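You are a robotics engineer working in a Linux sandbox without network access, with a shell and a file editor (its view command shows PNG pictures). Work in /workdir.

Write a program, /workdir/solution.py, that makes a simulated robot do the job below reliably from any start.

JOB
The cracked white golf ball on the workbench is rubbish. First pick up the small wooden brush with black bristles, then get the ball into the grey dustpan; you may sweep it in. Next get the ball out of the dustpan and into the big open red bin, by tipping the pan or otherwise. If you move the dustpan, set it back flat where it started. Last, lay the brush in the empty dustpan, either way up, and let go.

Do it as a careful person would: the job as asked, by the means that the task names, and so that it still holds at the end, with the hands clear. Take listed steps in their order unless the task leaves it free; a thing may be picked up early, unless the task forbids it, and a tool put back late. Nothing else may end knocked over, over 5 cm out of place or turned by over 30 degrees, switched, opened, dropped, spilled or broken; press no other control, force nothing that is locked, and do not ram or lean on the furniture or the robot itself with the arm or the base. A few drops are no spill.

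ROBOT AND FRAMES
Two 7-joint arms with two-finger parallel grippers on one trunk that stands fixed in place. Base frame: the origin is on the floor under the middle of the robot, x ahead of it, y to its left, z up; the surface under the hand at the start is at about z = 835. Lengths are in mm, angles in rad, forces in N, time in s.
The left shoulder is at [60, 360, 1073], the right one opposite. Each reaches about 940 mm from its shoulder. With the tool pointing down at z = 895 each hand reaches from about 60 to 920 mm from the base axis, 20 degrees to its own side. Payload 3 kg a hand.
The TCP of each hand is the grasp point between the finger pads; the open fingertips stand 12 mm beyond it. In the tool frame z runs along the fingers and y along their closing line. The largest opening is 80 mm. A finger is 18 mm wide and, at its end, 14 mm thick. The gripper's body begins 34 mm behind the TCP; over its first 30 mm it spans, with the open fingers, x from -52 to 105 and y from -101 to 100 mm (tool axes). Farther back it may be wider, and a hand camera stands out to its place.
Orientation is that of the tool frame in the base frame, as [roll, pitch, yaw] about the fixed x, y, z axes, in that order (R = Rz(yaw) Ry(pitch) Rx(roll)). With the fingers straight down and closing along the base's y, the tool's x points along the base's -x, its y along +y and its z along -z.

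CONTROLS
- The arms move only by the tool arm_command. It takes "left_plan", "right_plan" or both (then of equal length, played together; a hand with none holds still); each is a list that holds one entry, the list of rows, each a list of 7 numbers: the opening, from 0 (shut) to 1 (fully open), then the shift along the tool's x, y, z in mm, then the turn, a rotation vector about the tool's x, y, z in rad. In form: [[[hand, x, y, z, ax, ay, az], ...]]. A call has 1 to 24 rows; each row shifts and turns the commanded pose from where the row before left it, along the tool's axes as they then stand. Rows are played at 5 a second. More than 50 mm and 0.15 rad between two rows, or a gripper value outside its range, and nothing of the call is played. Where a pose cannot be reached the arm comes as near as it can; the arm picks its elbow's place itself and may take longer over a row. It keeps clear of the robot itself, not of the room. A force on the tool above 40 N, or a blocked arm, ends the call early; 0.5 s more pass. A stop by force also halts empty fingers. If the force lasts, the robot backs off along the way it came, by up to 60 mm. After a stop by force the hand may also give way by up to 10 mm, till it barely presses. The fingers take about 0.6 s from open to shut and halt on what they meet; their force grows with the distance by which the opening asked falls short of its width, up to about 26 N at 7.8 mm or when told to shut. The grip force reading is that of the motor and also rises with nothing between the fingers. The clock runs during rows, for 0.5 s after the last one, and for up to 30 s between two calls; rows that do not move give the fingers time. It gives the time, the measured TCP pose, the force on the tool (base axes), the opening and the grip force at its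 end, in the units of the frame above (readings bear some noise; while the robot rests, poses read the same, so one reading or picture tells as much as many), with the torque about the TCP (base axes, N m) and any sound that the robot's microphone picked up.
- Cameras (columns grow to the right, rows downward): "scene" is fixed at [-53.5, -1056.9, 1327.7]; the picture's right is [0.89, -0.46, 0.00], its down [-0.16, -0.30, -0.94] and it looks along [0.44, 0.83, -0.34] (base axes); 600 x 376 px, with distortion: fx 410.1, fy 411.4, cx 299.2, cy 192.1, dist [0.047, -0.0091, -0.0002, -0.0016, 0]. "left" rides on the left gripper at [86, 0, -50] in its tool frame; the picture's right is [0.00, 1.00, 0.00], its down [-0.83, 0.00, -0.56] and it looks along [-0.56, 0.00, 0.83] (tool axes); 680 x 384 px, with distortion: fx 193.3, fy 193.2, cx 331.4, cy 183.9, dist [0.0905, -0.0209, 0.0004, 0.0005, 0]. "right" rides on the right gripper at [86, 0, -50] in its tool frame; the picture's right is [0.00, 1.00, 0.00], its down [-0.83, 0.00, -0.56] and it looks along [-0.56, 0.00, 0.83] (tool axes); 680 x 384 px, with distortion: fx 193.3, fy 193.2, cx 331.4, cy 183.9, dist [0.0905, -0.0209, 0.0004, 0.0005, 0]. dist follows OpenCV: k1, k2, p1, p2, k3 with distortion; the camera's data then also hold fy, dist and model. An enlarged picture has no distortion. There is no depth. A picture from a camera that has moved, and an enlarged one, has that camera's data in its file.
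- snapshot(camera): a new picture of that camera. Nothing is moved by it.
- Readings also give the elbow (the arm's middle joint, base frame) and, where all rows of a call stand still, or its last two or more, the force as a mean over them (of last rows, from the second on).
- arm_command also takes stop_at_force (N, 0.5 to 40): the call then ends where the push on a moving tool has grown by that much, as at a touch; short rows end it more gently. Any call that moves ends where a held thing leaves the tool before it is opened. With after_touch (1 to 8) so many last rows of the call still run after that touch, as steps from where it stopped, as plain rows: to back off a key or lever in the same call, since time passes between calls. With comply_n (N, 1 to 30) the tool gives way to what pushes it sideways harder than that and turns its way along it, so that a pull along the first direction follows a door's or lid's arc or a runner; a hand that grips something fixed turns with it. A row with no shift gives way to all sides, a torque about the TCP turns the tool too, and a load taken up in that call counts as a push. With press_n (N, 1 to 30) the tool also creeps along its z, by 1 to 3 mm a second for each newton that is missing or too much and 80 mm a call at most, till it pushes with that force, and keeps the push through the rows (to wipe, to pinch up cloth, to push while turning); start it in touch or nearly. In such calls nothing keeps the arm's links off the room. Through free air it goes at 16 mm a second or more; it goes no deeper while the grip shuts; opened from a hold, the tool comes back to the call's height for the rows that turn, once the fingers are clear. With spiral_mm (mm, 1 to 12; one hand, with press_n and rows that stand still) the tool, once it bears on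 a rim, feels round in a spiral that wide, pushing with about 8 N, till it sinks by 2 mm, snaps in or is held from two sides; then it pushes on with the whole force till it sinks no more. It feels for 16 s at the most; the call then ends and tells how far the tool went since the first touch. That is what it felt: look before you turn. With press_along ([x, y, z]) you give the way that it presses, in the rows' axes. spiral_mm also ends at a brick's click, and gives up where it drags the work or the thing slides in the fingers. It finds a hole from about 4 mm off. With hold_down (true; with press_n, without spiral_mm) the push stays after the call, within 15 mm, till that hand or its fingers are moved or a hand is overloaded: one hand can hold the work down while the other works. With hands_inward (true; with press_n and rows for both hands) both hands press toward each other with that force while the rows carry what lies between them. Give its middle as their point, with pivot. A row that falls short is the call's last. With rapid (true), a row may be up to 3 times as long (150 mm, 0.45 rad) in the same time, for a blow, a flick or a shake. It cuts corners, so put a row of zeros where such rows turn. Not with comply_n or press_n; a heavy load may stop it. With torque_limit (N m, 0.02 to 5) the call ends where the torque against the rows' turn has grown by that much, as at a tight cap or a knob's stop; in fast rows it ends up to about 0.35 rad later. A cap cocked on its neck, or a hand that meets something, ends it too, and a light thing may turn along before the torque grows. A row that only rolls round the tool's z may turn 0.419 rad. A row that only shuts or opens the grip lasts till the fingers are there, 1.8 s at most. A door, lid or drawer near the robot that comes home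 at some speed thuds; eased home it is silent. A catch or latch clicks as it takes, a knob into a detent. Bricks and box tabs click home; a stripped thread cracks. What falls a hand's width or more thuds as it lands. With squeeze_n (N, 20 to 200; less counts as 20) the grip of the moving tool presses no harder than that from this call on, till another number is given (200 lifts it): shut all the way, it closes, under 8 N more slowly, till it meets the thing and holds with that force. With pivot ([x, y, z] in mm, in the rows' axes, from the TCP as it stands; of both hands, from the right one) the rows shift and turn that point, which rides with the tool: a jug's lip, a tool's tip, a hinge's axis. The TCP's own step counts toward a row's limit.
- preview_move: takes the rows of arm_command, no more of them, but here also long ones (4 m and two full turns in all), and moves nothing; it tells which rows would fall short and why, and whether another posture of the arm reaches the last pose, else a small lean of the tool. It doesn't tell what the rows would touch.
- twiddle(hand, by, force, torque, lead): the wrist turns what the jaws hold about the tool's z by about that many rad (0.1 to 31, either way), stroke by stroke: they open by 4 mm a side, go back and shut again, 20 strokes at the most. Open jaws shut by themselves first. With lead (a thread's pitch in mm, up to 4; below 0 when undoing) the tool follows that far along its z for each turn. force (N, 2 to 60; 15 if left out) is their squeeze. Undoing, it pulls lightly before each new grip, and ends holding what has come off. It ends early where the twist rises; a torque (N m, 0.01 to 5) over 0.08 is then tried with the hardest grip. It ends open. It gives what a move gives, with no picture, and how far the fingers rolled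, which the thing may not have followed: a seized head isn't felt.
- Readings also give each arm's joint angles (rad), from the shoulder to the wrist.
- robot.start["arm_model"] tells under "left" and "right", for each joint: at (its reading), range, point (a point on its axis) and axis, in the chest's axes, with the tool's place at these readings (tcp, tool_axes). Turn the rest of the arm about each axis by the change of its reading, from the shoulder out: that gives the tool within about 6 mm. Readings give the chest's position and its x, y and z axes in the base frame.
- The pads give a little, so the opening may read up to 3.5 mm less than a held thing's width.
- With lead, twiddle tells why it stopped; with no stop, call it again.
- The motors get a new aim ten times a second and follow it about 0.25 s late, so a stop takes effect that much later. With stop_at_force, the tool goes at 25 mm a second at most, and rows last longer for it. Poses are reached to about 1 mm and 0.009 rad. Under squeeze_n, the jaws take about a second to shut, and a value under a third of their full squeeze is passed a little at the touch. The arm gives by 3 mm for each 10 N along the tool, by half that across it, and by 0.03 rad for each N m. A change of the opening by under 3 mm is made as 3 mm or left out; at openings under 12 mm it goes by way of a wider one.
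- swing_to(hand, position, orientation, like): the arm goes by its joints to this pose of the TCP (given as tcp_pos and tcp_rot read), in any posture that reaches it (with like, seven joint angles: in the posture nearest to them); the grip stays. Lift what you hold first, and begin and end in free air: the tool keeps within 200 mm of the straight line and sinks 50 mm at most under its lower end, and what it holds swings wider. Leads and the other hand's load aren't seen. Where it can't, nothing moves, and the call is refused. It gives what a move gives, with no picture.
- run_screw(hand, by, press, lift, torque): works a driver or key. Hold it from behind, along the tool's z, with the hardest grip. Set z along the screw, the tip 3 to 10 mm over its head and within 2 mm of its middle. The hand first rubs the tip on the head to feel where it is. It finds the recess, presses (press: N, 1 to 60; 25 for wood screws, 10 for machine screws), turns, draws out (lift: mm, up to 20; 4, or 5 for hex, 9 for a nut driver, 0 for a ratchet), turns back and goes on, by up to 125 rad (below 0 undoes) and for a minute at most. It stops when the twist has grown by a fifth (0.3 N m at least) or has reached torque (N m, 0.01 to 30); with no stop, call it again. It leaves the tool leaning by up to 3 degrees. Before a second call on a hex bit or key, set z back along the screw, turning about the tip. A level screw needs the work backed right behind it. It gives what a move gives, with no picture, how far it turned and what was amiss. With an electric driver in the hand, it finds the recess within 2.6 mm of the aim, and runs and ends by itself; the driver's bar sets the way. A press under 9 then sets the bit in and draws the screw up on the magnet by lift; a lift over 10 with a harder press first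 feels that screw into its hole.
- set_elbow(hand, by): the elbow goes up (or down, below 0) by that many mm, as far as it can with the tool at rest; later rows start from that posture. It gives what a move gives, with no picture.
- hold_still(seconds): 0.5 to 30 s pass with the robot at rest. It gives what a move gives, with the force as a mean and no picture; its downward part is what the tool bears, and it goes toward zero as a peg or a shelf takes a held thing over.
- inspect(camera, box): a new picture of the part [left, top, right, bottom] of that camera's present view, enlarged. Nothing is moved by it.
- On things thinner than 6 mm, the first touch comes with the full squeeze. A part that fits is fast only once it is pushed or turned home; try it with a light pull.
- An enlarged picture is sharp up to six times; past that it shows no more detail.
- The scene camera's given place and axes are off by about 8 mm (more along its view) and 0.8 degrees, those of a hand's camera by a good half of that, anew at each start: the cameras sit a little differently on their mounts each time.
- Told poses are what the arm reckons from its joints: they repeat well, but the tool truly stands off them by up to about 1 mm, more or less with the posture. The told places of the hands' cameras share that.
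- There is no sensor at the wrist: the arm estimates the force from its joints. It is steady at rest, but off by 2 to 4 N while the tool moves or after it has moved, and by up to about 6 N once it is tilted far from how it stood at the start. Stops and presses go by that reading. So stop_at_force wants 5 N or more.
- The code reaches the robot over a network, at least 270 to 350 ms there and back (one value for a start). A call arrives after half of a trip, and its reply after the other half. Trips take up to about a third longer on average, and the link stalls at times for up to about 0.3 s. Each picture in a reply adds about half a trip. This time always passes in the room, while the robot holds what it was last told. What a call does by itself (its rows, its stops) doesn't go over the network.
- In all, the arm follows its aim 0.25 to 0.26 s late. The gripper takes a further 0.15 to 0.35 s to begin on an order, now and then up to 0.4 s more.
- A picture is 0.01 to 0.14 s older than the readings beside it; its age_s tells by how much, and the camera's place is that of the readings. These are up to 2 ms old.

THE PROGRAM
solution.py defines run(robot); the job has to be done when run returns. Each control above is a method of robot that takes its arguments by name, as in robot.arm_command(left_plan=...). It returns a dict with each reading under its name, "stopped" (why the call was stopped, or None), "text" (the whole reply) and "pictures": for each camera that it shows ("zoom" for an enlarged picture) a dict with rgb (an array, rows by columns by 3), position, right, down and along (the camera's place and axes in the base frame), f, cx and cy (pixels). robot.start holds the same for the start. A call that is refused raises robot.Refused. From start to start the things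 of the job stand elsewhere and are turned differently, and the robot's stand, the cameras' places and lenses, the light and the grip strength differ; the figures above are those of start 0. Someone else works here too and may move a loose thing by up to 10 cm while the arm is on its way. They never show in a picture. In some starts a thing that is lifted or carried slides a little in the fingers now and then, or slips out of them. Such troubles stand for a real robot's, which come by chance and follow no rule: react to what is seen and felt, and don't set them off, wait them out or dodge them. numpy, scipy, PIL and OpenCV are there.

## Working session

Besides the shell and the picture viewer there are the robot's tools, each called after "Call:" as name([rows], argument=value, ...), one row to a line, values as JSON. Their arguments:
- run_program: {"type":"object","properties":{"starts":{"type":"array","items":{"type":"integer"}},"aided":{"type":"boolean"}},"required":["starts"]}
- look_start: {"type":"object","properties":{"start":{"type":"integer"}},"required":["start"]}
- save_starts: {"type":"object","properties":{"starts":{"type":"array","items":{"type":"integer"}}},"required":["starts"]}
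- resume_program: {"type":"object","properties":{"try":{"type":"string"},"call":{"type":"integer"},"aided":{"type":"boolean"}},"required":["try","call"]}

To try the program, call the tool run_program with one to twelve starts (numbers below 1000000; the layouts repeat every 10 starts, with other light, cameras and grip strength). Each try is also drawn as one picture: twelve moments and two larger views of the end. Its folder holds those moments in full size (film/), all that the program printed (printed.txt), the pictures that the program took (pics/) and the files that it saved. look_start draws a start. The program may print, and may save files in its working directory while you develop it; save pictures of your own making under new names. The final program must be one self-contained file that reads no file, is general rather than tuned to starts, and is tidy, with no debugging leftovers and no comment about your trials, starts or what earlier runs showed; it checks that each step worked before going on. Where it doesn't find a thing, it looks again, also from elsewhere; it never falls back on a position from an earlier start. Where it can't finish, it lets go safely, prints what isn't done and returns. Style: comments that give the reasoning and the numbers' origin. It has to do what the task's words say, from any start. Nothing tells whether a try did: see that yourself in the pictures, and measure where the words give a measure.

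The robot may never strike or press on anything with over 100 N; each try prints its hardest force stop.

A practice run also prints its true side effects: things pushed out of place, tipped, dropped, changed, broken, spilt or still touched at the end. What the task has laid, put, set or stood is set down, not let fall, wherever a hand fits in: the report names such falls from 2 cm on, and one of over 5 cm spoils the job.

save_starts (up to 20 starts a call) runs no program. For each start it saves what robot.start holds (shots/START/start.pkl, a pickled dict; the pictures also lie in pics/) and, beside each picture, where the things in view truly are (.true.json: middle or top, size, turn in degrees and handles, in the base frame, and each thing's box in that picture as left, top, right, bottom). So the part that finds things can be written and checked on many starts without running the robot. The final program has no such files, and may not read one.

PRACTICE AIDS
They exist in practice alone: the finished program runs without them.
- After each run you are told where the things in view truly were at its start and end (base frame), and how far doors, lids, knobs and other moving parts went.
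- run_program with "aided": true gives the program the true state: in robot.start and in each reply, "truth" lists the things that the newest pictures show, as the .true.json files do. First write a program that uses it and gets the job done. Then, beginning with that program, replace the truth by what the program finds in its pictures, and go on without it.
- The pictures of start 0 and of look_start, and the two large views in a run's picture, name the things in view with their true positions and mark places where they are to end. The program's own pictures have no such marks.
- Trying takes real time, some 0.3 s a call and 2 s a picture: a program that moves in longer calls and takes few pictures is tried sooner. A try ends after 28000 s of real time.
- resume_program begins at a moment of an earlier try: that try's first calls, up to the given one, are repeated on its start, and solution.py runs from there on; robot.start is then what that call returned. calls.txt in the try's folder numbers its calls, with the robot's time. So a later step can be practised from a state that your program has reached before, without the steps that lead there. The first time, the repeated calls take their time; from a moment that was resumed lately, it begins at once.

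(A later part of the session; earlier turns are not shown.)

View /tmp/s57787.png

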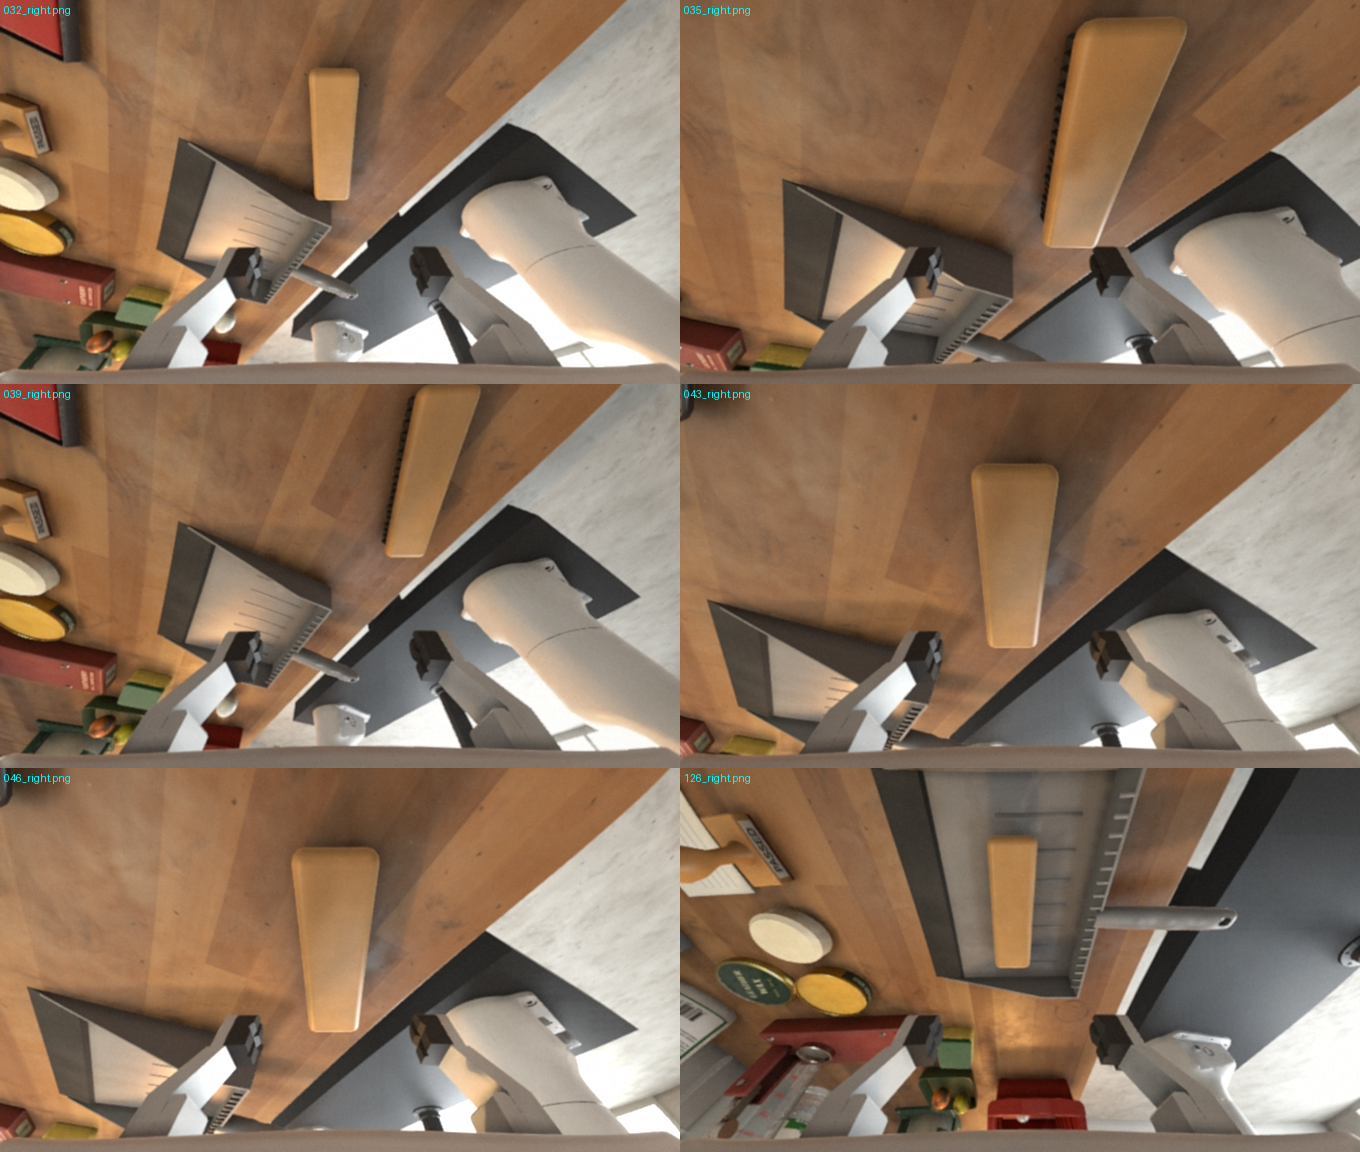

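View /tmp/ends034.png

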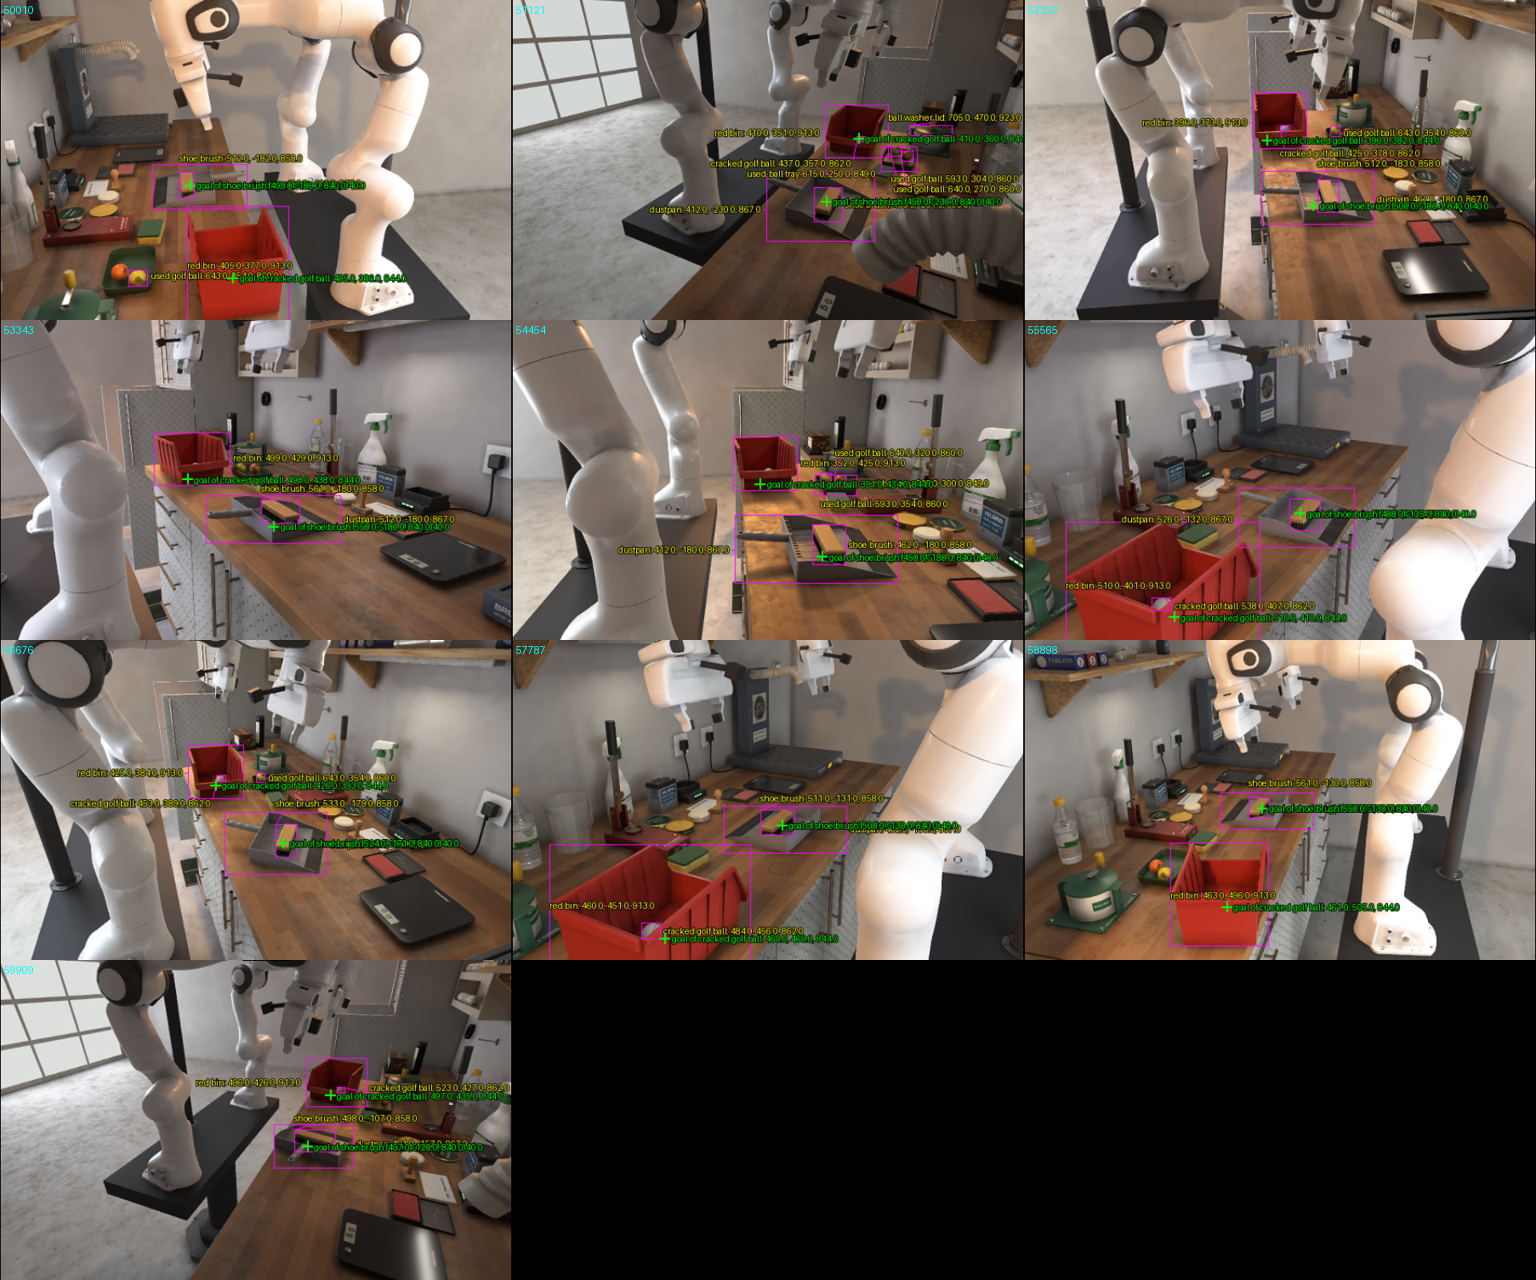

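Call:
run_program(starts=[610230,621341,632452,643563,654674,665785,676896,687907,698018,709129], aided=false)

```text
start 610230: the program ran to its end; ended at 209 s after 98 calls; force stops 0; side effects: none; picture: runs/035_start610230/film.png
truly, at the start (base frame, mm): shoe brush middle [365.0, -611.0, 854.0], turned -61.0 degrees; cracked golf ball middle [558.0, 28.0, 856.0], turned -101.0 degrees; dustpan top [500.0, -180.0, 840.0], turned 0.0 degrees; red bin middle [405.0, 377.0, 913.0], turned 2.0 degrees; tester lever middle [894.0, 80.0, 1089.0], turned to -0.0 degrees (shut 0.0, open 88.0); sponge middle [625.0, 120.0, 851.0]
truly, at the end (base frame, mm): shoe brush middle [511.0, -180.0, 858.0], turned 89.0 degrees; cracked golf ball middle [431.0, 383.0, 862.0], turned -129.0 degrees; dustpan top [500.0, -180.0, 840.0], turned 0.0 degrees; red bin middle [405.0, 377.0, 913.0], turned 2.0 degrees; dustpan middle [462.0, -180.0, 867.0], turned 0.0 degrees; used golf ball middle [643.0, 354.0, 860.0], turned -90.0 degrees
truly, parts that move: tester lever turns from 0 (shut) to 88 (open) degrees: -0 at the start, -0 to -0 on the way, -0 at the end; ball washer lid turns from 0 (shut) to 105 (open) degrees: -0 at the start, -0 to -0 on the way, -0 at the end; ball washer crank turns from 0 (shut) to 360 (open) degrees: -0 at the start, -0 to -0 on the way, -0 at the end; bench scale tare button slides from 0 (shut) to 2 (open) mm: -0 at the start, -0 to -0 on the way, -0 at the end; top right drawer slides from 0 (shut) to 400 (open) mm: 0 at the start, 0 to 0 on the way, 0 at the end; dryer dial turns from 0 (shut) to 180 (open) degrees: 0 at the start, 0 to 0 on the way, 0 at the end; top left drawer slides from 0 (shut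) to 400 (open) mm: 0 at the start, 0 to 0 on the way, 0 at the end; second left drawer slides from 0 (shut) to 400 (open) mm: 0 at the start, 0 to 0 on the way, 0 at the end
The job is done.

start 621341: the program ran to its end; ended at 214 s after 98 calls; force stops 0; side effects: none; picture: runs/035_start621341/film.png
truly, at the start (base frame, mm): shoe brush middle [336.0, -625.0, 854.0], turned -33.0 degrees; cracked golf ball middle [349.0, 47.0, 856.0], turned -67.0 degrees; dustpan top [450.0, -230.0, 840.0], turned 0.0 degrees; red bin middle [410.0, 351.0, 913.0], turned 0.0 degrees; dustpan middle [412.0, -230.0, 867.0], turned 0.0 degrees; tester lever middle [844.0, 30.0, 1089.0], turned to -0.0 degrees (shut 0.0, open 88.0)
truly, at the end (base frame, mm): shoe brush middle [461.0, -231.0, 858.0], turned 90.0 degrees; cracked golf ball middle [436.0, 356.0, 862.0], turned 8.0 degrees; dustpan top [450.0, -230.0, 840.0], turned 0.0 degrees; red bin middle [410.0, 351.0, 913.0], turned 0.0 degrees; dustpan middle [412.0, -230.0, 867.0], turned 0.0 degrees; used golf ball middle [593.0, 304.0, 860.0], turned -90.0 degrees; used golf ball middle [640.0, 270.0, 860.0], turned -20.0 degrees; used-ball tray middle [615.0, 250.0, 849.0], turned -90.0 degrees; ball washer lid middle [705.0, 470.0, 923.0], turned to -0.0 degrees (shut 0.0, open 105.0)
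truly, parts that move: tester lever turns from 0 (shut) to 88 (open) degrees: -0 at the start, -0 to -0 on the way, -0 at the end; ball washer lid turns from 0 (shut) to 105 (open) degrees: -0 at the start, -0 to -0 on the way, -0 at the end; ball washer crank turns from 0 (shut) to 360 (open) degrees: -0 at the start, -0 to -0 on the way, -0 at the end; top left drawer slides from 0 (shut) to 400 (open) mm: 0 at the start, 0 to 0 on the way, 0 at the end; bench scale tare button slides from 0 (shut) to 2 (open) mm: -0 at the start, -0 to -0 on the way, -0 at the end; top right drawer slides from 0 (shut) to 400 (open) mm: 0 at the start, 0 to 0 on the way, 0 at the end; second right drawer slides from 0 (shut) to 400 (open) mm: 0 at the start, 0 to 0 on the way, 0 at the end; left bench door turns from 0 (shut) to 100 (open) degrees: 0 at the start, 0 to 0 on the way, 0 at the end
The job is done.

start 632452: the program ran to its end; ended at 218 s after 104 calls; force stops 0; side effects: none; picture: runs/035_start632452/film.png
truly, at the start (base frame, mm): shoe brush middle [481.0, -533.0, 854.0], turned -76.0 degrees; cracked golf ball middle [525.0, 70.0, 856.0], turned -47.0 degrees; dustpan top [500.0, -180.0, 840.0], turned 0.0 degrees; red bin middle [396.0, 373.0, 913.0], turned 0.0 degrees; dustpan middle [462.0, -180.0, 867.0], turned 0.0 degrees
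truly, at the end (base frame, mm): shoe brush middle [513.0, -180.0, 858.0], turned -90.0 degrees; cracked golf ball middle [425.0, 381.0, 862.0], turned -62.0 degrees; dustpan top [500.0, -180.0, 840.0], turned 0.0 degrees; red bin middle [396.0, 373.0, 913.0], turned 0.0 degrees; dustpan middle [462.0, -180.0, 867.0], turned 0.0 degrees; used golf ball middle [643.0, 354.0, 860.0], turned -90.0 degrees
truly, parts that move: tester lever turns from 0 (shut) to 88 (open) degrees: -0 at the start, -0 to -0 on the way, -0 at the end; ball washer lid turns from 0 (shut) to 105 (open) degrees: -0 at the start, -0 to -0 on the way, -0 at the end; ball washer crank turns from 0 (shut) to 360 (open) degrees: -0 at the start, -0 to -0 on the way, -0 at the end; bench scale tare button slides from 0 (shut) to 2 (open) mm: -0 at the start, -0 to -0 on the way, -0 at the end; top left drawer slides from 0 (shut) to 400 (open) mm: 0 at the start, 0 to 0 on the way, 0 at the end; second left drawer slides from 0 (shut) to 400 (open) mm: 0 at the start, 0 to 0 on the way, 0 at the end
The job is done.

start 643563: the program ran to its end; ended at 317 s after 159 calls; force stops 0; side effects: none; picture: runs/035_start643563/film.png
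truly, at the start (base frame, mm): shoe brush middle [449.0, -582.0, 854.0], turned 34.0 degrees; cracked golf ball middle [608.0, 10.0, 856.0], turned 163.0 degrees; dustpan top [550.0, -180.0, 840.0], turned 0.0 degrees; red bin middle [499.0, 429.0, 913.0], turned 4.0 degrees; dustpan middle [512.0, -180.0, 867.0], turned 0.0 degrees
truly, at the end (base frame, mm): shoe brush middle [560.0, -181.0, 858.0], turned 90.0 degrees; cracked golf ball middle [525.0, 438.0, 862.0], turned 137.0 degrees; dustpan top [549.0, -180.0, 840.0], turned 0.0 degrees; red bin middle [499.0, 429.0, 913.0], turned 4.0 degrees; dustpan middle [511.0, -180.0, 867.0], turned 0.0 degrees
truly, parts that move: ball washer lid turns from 0 (shut) to 105 (open) degrees: -0 at the start, -0 to -0 on the way, -0 at the end; ball washer crank turns from 0 (shut) to 360 (open) degrees: -0 at the start, -0 to -0 on the way, -0 at the end; bench scale tare button slides from 0 (shut) to 2 (open) mm: -0 at the start, -0 to -0 on the way, -0 at the end; top right drawer slides from 0 (shut) to 400 (open) mm: 0 at the start, 0 to 0 on the way, 0 at the end; second right drawer slides from 0 (shut) to 400 (open) mm: 0 at the start, 0 to 0 on the way, 0 at the end; dryer dial turns from 0 (shut) to 180 (open) degrees: 0 at the start, 0 to 0 on the way, 0 at the end; tester lever turns from 0 (shut) to 88 (open) degrees: -0 at the start, -0 to -0 on the way, -0 at the end; top left drawer slides from 0 (shut) to 400 (open) mm: 0 at the start, 0 to 0 on the way, 0 at the end
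Trouble: the brush slipped out of the right hand
Trouble: the brush slipped out of the right hand
Trouble: the brush slipped out of the right hand
Trouble: the brush slipped out of the right hand
The job is done.

start 654674: the program ran to its end; ended at 214 s after 107 calls; force stops 0; side effects: none; picture: runs/035_start654674/film.png
truly, at the start (base frame, mm): shoe brush middle [385.0, -400.0, 854.0], turned 167.0 degrees; cracked golf ball middle [388.0, 7.0, 856.0], turned 109.0 degrees; dustpan top [450.0, -180.0, 840.0], turned 0.0 degrees; red bin middle [352.0, 425.0, 913.0], turned 5.0 degrees; tester lever middle [844.0, 80.0, 1089.0], turned to -0.0 degrees (shut 0.0, open 88.0); dustpan middle [412.0, -180.0, 867.0], turned 0.0 degrees; used golf ball middle [640.0, 320.0, 860.0], turned -20.0 degrees; used golf ball middle [593.0, 354.0, 860.0], turned -90.0 degrees; sponge middle [575.0, 120.0, 851.0]; used-ball tray middle [615.0, 300.0, 849.0], turned -90.0 degrees; rubber stamp middle [720.0, -235.0, 873.0], turned -85.0 degrees; ball washer lid middle [705.0, 520.0, 923.0], turned to -0.0 degrees (shut 0.0, open 105.0); lid middle [950.0, 310.0, 1045.0], turned -90.0 degrees; ball washer crank middle [710.0, 515.0, 906.0], turned to -0.0 degrees (shut 0.0, open 360.0); wax pad middle [735.0, -140.0, 848.0], turned -90.0 degrees
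truly, at the end (base frame, mm): shoe brush middle [463.0, -181.0, 858.0], turned -90.0 degrees; cracked golf ball middle [379.0, 433.0, 862.0], turned -171.0 degrees; dustpan top [450.0, -180.0, 840.0], turned 0.0 degrees; red bin middle [352.0, 425.0, 913.0], turned 5.0 degrees; used golf ball middle [593.0, 354.0, 860.0], turned -90.0 degrees; dustpan middle [412.0, -180.0, 867.0], turned 0.0 degrees; used golf ball middle [640.0, 320.0, 860.0], turned -20.0 degrees; used-ball tray middle [615.0, 300.0, 849.0], turned -90.0 degrees
truly, parts that move: tester lever turns from 0 (shut) to 88 (open) degrees: -0 at the start, -0 to -0 on the way, -0 at the end; ball washer lid turns from 0 (shut) to 105 (open) degrees: -0 at the start, -0 to -0 on the way, -0 at the end; ball washer crank turns from 0 (shut) to 360 (open) degrees: -0 at the start, -0 to -0 on the way, -0 at the end; bench scale tare button slides from 0 (shut) to 2 (open) mm: -0 at the start, -0 to -0 on the way, -0 at the end
The job is done.

start 665785: the program ran to its end; ended at 213 s after 98 calls; force stops 0; side effects: none; picture: runs/035_start665785/film.png
truly, at the start (base frame, mm): shoe brush middle [490.0, -387.0, 854.0], turned 150.0 degrees; cracked golf ball middle [426.0, 76.0, 856.0], turned -106.0 degrees; dustpan top [488.0, -135.0, 840.0], turned -176.0 degrees; red bin middle [510.0, 401.0, 913.0], turned 0.0 degrees
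truly, at the end (base frame, mm): shoe brush middle [473.0, -134.0, 858.0], turned -86.0 degrees; cracked golf ball middle [537.0, 406.0, 862.0], turned -27.0 degrees; dustpan top [488.0, -135.0, 840.0], turned -176.0 degrees; red bin middle [510.0, 401.0, 913.0], turned 0.0 degrees; dustpan middle [526.0, -132.0, 867.0], turned -176.0 degrees
truly, parts that move: ball washer lid turns from 0 (shut) to 105 (open) degrees: -0 at the start, -0 to -0 on the way, -0 at the end; ball washer crank turns from 0 (shut) to 360 (open) degrees: -0 at the start, -0 to -0 on the way, -0 at the end; bench scale tare button slides from 0 (shut) to 2 (open) mm: -0 at the start, -0 to -0 on the way, -0 at the end; right bench door turns from 0 (shut) to 100 (open) degrees: 0 at the start, 0 to 0 on the way, 0 at the end; top left drawer slides from 0 (shut) to 400 (open) mm: 0 at the start, 0 to 0 on the way, 0 at the end; left bench door turns from 0 (shut) to 100 (open) degrees: 0 at the start, 0 to 0 on the way, 0 at the end; second left drawer slides from 0 (shut) to 400 (open) mm: 0 at the start, 0 to 0 on the way, 0 at the end; tester lever turns from 0 (shut) to 88 (open) degrees: -0 at the start, -0 to -0 on the way, -0 at the end
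The job is done.

start 676896: the program ran to its end; ended at 206 s after 98 calls; force stops 0; side effects: none; picture: runs/035_start676896/film.png
truly, at the start (base frame, mm): shoe brush middle [459.0, -519.0, 854.0], turned -53.0 degrees; cracked golf ball middle [480.0, 117.0, 856.0], turned -127.0 degrees; dustpan top [524.0, -171.0, 840.0], turned -36.0 degrees; red bin middle [425.0, 384.0, 913.0], turned -4.0 degrees; tester lever middle [894.0, 80.0, 1089.0], turned to -0.0 degrees (shut 0.0, open 88.0); dustpan middle [493.0, -149.0, 867.0], turned -36.0 degrees; sponge middle [625.0, 120.0, 851.0]; used golf ball middle [690.0, 320.0, 860.0], turned -20.0 degrees; used-ball tray middle [665.0, 300.0, 849.0], turned -90.0 degrees; used golf ball middle [643.0, 354.0, 860.0], turned -90.0 degrees; rubber stamp middle [770.0, -235.0, 873.0], turned -85.0 degrees
truly, at the end (base frame, mm): shoe brush middle [534.0, -180.0, 858.0], turned 54.0 degrees; cracked golf ball middle [451.0, 387.0, 862.0], turned -137.0 degrees; dustpan top [524.0, -171.0, 840.0], turned -36.0 degrees; red bin middle [425.0, 384.0, 913.0], turned -4.0 degrees; dustpan middle [493.0, -149.0, 867.0], turned -36.0 degrees; used golf ball middle [643.0, 354.0, 860.0], turned -90.0 degrees
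truly, parts that move: tester lever turns from 0 (shut) to 88 (open) degrees: -0 at the start, -0 to -0 on the way, -0 at the end; ball washer lid turns from 0 (shut) to 105 (open) degrees: -0 at the start, -0 to -0 on the way, -0 at the end; ball washer crank turns from 0 (shut) to 360 (open) degrees: -0 at the start, -0 to -0 on the way, -0 at the end; bench scale tare button slides from 0 (shut) to 2 (open) mm: -0 at the start, -0 to -0 on the way, -0 at the end; top left drawer slides from 0 (shut) to 400 (open) mm: 0 at the start, 0 to 0 on the way, 0 at the end; second left drawer slides from 0 (shut) to 400 (open) mm: 0 at the start, 0 to 0 on the way, 0 at the end
The job is done.

start 687907: the program ran to its end; ended at 208 s after 98 calls; force stops 0; side effects: none; picture: runs/035_start687907/film.png
truly, at the start (base frame, mm): shoe brush middle [474.0, -348.0, 854.0], turned 120.0 degrees; cracked golf ball middle [460.0, 160.0, 856.0], turned -150.0 degrees; dustpan top [500.0, -130.0, 840.0], turned 0.0 degrees; red bin middle [460.0, 451.0, 913.0], turned 0.0 degrees; dustpan middle [462.0, -130.0, 867.0], turned 0.0 degrees; rubber stamp middle [770.0, -185.0, 873.0], turned -85.0 degrees
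truly, at the end (base frame, mm): shoe brush middle [512.0, -132.0, 858.0], turned 90.0 degrees; cracked golf ball middle [487.0, 456.0, 862.0], turned -75.0 degrees; dustpan top [500.0, -130.0, 840.0], turned 0.0 degrees; red bin middle [460.0, 451.0, 913.0], turned 0.0 degrees; dustpan middle [462.0, -130.0, 867.0], turned 0.0 degrees; used golf ball middle [643.0, 404.0, 860.0], turned -90.0 degrees
truly, parts that move: tester lever turns from 0 (shut) to 88 (open) degrees: -0 at the start, -0 to -0 on the way, -0 at the end; ball washer lid turns from 0 (shut) to 105 (open) degrees: -0 at the start, -0 to -0 on the way, -0 at the end; ball washer crank turns from 0 (shut) to 360 (open) degrees: -0 at the start, -0 to -0 on the way, -0 at the end; bench scale tare button slides from 0 (shut) to 2 (open) mm: -0 at the start, -0 to -0 on the way, -0 at the end
The job is done.

start 698018: the program ran to its end; ended at 218 s after 100 calls; force stops 0; side effects: none; picture: runs/035_start698018/film.png
truly, at the start (base frame, mm): shoe brush middle [472.0, -576.0, 854.0], turned 158.0 degrees; cracked golf ball middle [515.0, 34.0, 856.0], turned 109.0 degrees; dustpan top [550.0, -130.0, 840.0], turned 0.0 degrees; red bin middle [463.0, 496.0, 913.0], turned 13.0 degrees
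truly, at the end (base frame, mm): shoe brush middle [561.0, -128.0, 858.0], turned -90.0 degrees; cracked golf ball middle [487.0, 508.0, 862.0], turned -163.0 degrees; dustpan top [550.0, -130.0, 840.0], turned 0.0 degrees; red bin middle [463.0, 496.0, 913.0], turned 13.0 degrees; dustpan middle [512.0, -130.0, 867.0], turned 0.0 degrees
truly, parts that move: tester lever turns from 0 (shut) to 88 (open) degrees: -0 at the start, -0 to -0 on the way, -0 at the end; ball washer lid turns from 0 (shut) to 105 (open) degrees: -0 at the start, -0 to -0 on the way, -0 at the end; bench scale tare button slides from 0 (shut) to 2 (open) mm: -0 at the start, -0 to -0 on the way, -0 at the end; top right drawer slides from 0 (shut) to 400 (open) mm: 0 at the start, 0 to 0 on the way, 0 at the end; dryer dial turns from 0 (shut) to 180 (open) degrees: 0 at the start, 0 to 0 on the way, 0 at the end; second right drawer slides from 0 (shut) to 400 (open) mm: 0 at the start, 0 to 0 on the way, 0 at the end; top left drawer slides from 0 (shut) to 400 (open) mm: 0 at the start, 0 to 0 on the way, 0 at the end; ball washer crank turns from 0 (shut) to 360 (open) degrees: -0 at the start, -0 to -0 on the way, -0 at the end
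The job is done.

start 709129: the program ran to its end; ended at 219 s after 104 calls; force stops 0; side effects: none; picture: runs/035_start709129/film.png
truly, at the start (base frame, mm): shoe brush middle [443.0, -586.0, 854.0], turned 22.0 degrees; cracked golf ball middle [384.0, 106.0, 856.0], turned 72.0 degrees; dustpan top [497.0, -120.0, 840.0], turned 81.0 degrees; red bin middle [496.0, 426.0, 913.0], turned -11.0 degrees
truly, at the end (base frame, mm): shoe brush middle [499.0, -107.0, 858.0], turned -9.0 degrees; cracked golf ball middle [524.0, 428.0, 862.0], turned 127.0 degrees; dustpan top [497.0, -120.0, 840.0], turned 81.0 degrees; red bin middle [496.0, 426.0, 913.0], turned -11.0 degrees; dustpan middle [491.0, -157.0, 867.0], turned 81.0 degrees
truly, parts that move: tester lever turns from 0 (shut) to 88 (open) degrees: -0 at the start, -0 to -0 on the way, -0 at the end; ball washer lid turns from 0 (shut) to 105 (open) degrees: -0 at the start, -0 to -0 on the way, -0 at the end; bench scale tare button slides from 0 (shut) to 2 (open) mm: -0 at the start, -0 to -0 on the way, -0 at the end; top right drawer slides from 0 (shut) to 400 (open) mm: 0 at the start, 0 to 0 on the way, 0 at the end; dryer dial turns from 0 (shut) to 180 (open) degrees: 0 at the start, 0 to 0 on the way, 0 at the end; second right drawer slides from 0 (shut) to 400 (open) mm: 0 at the start, 0 to 0 on the way, 0 at the end; left bench door turns from 0 (shut) to 100 (open) degrees: 0 at the start, 0 to 0 on the way, 0 at the end; top left drawer slides from 0 (shut) to 400 (open) mm: 0 at the start, 0 to 0 on the way, 0 at the end
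Trouble: lost sight of the brush
The job is done.
```

```bash
cd /workdir && md5sum solution.py runs/03[45]_start*/solution.py | awk '{print $1}' | sort | uniq -c; for r in runs/03[45]_start*; do echo "$r slips=$(grep -c slipped $r/printed.txt) lost=$(grep -c 'lost sight' $r/printed.txt) $(tail -1 $r/printed.txt)"; done; grep -n -E "open\(|pickle|truth|import os|\.json" solution.py; python - <<'E'
import glob
from PIL import Image, ImageDraw
rs=sorted(glob.glob('runs/035_start*'))
im=Image.new('RGB',(512*3,320*4))
for i,r in enumerate(rs):
    p=Image.open(r+'/film.png').convert('RGB').crop((640,600,1280,1000)).resize((512,320)); ImageDraw.Draw(p).text((4,4),r[-6:],fill=(0,255,255)); im.paste(p,((i%3)*512,(i//3)*320))
im.save('/tmp/ends035.png')
fs=[f for f in sorted(glob.glob('runs/035_start709129/pics/*right.png')) if '/000_' not in f][5:9]
im=Image.new('RGB',(680*2,384*2))
for i,f in enumerate(fs):
    p=Image.open(f).convert('RGB'); ImageDraw.Draw(p).text((4,4),f.split('/')[-1],fill=(0,255,255)); im.paste(p,((i%2)*680,(i//2)*384))
im.save('/tmp/s709129.png')
E
```

```text
     21 9616a066cdede093b2b4d2aadc267145
runs/034_start50010 slips=2 lost=0 The job is done.
runs/034_start51121 slips=2 lost=0 The job is done.
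runs/034_start52232 slips=3 lost=0 The job is done.
runs/034_start53343 slips=0 lost=0 The job is done.
runs/034_start54454 slips=0 lost=0 The job is done.
runs/034_start55565 slips=0 lost=0 The job is done.
runs/034_start56676 slips=1 lost=0 The job is done.
runs/034_start57787 slips=0 lost=1 The job is done.
runs/034_start58898 slips=0 lost=0 The job is done.
runs/034_start59909 slips=0 lost=0 The job is done.
runs/035_start610230 slips=0 lost=0 The job is done.
runs/035_start621341 slips=0 lost=0 The job is done.
runs/035_start632452 slips=0 lost=0 The job is done.
runs/035_start643563 slips=4 lost=0 The job is done.
runs/035_start654674 slips=0 lost=0 The job is done.
runs/035_start665785 slips=0 lost=0 The job is done.
runs/035_start676896 slips=0 lost=0 The job is done.
runs/035_start687907 slips=0 lost=0 The job is done.
runs/035_start698018 slips=0 lost=0 The job is done.
runs/035_start709129 slips=0 lost=1 The job is done.
```

View /workdir/runs/035_start643563/film.png

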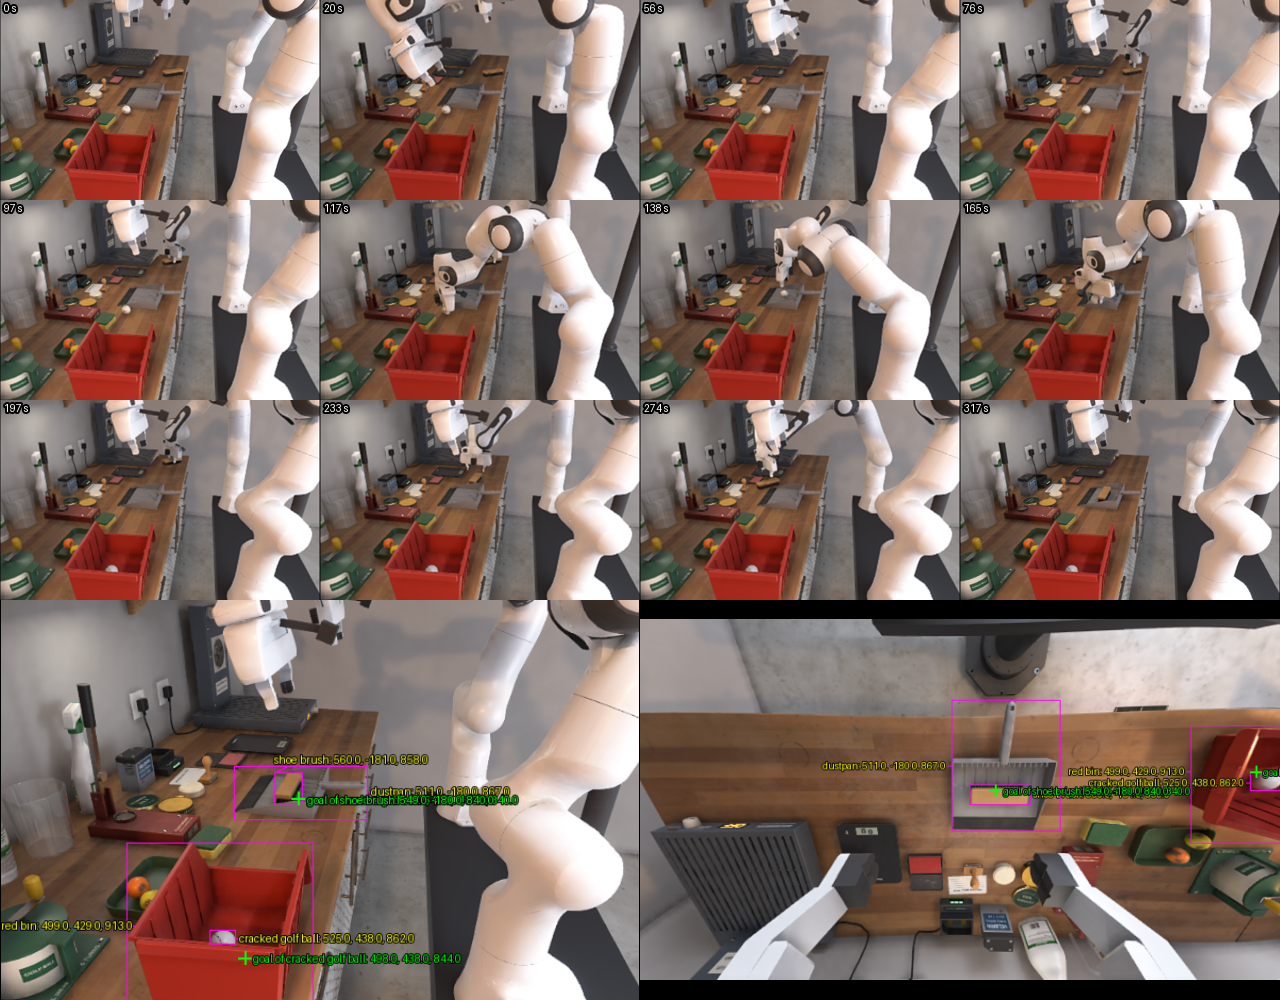

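View /tmp/ends035.png

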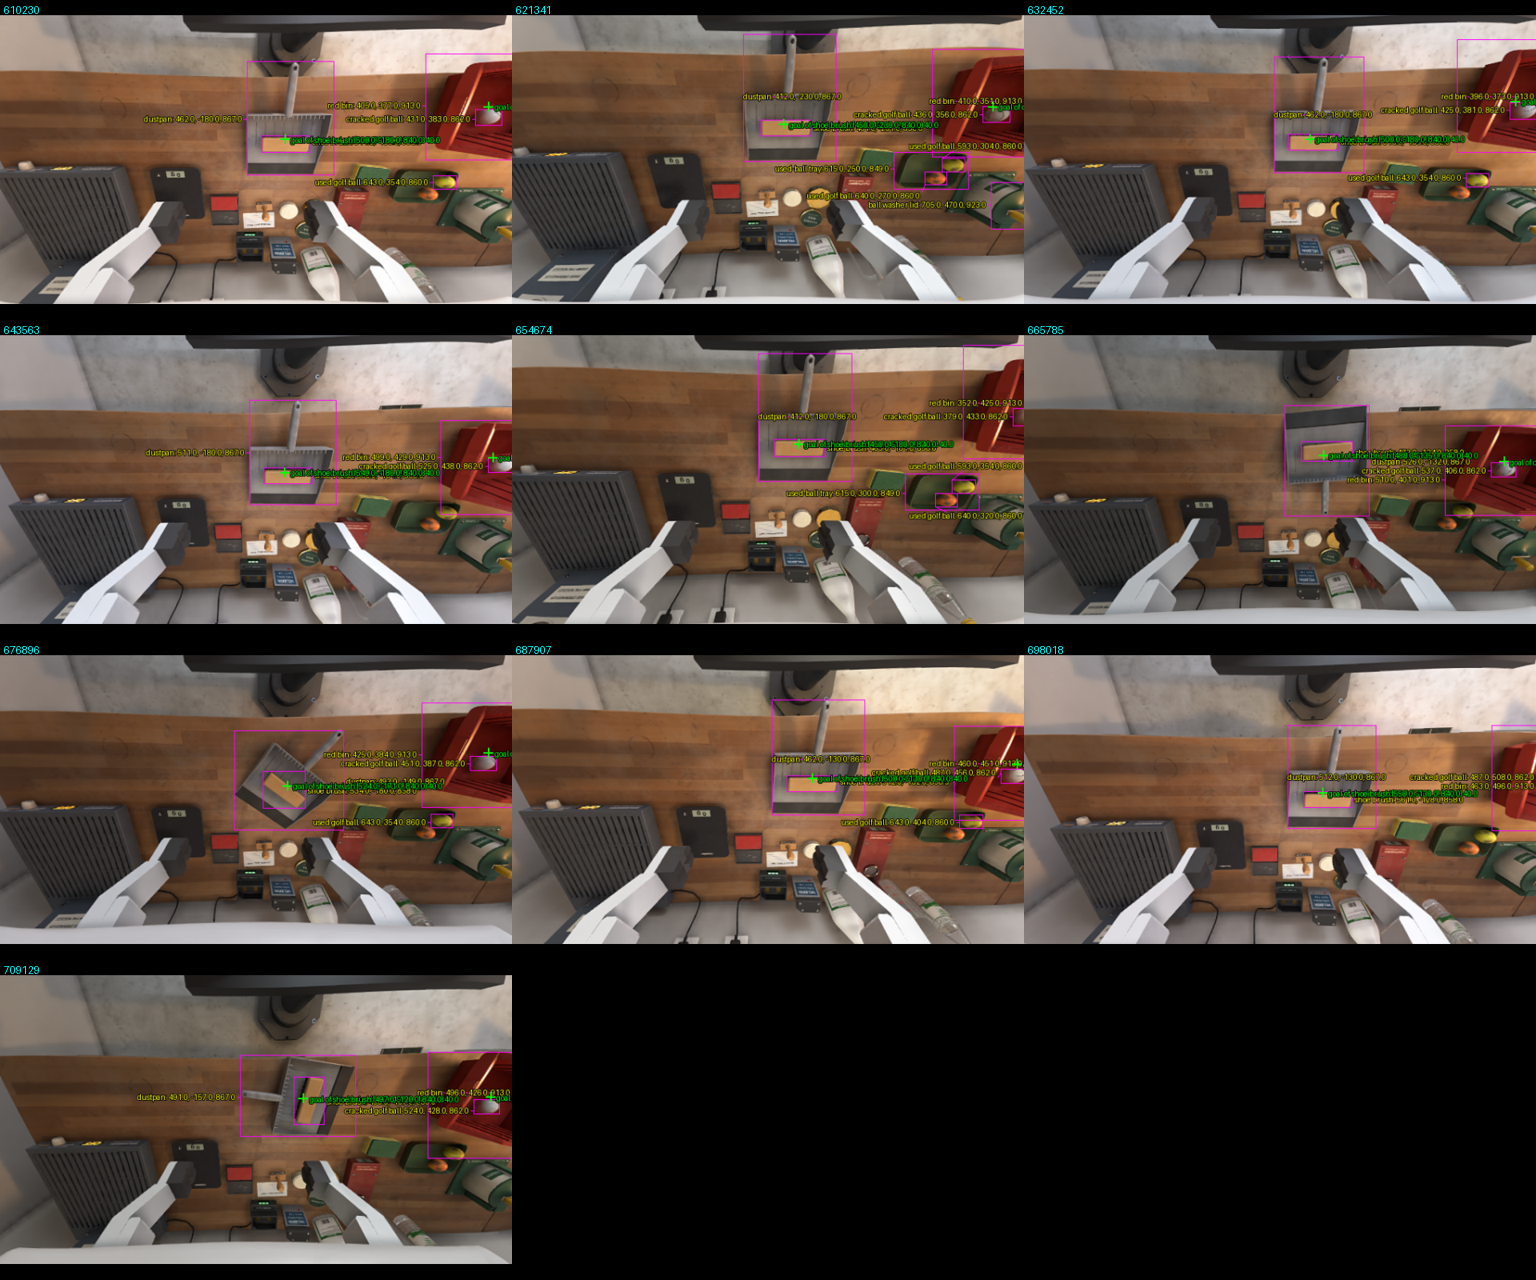

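View /tmp/s709129.png

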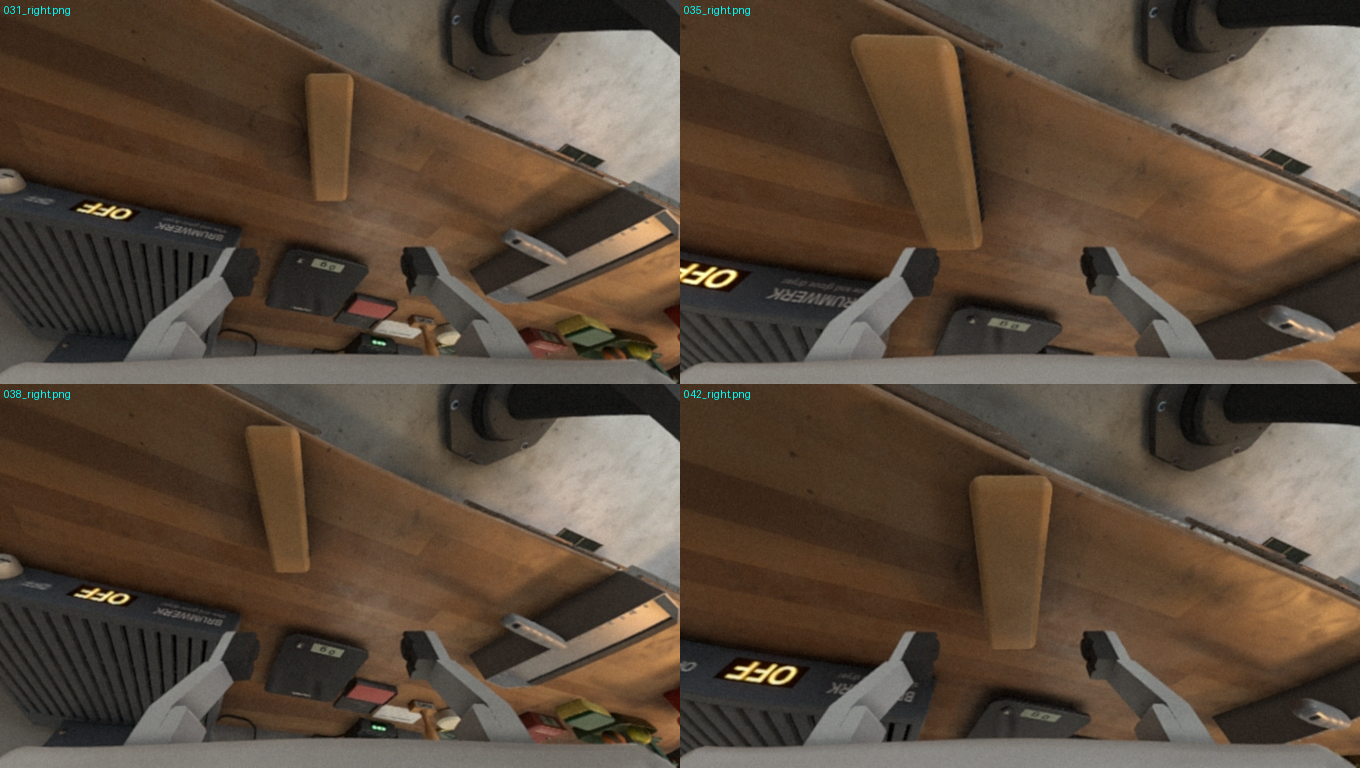

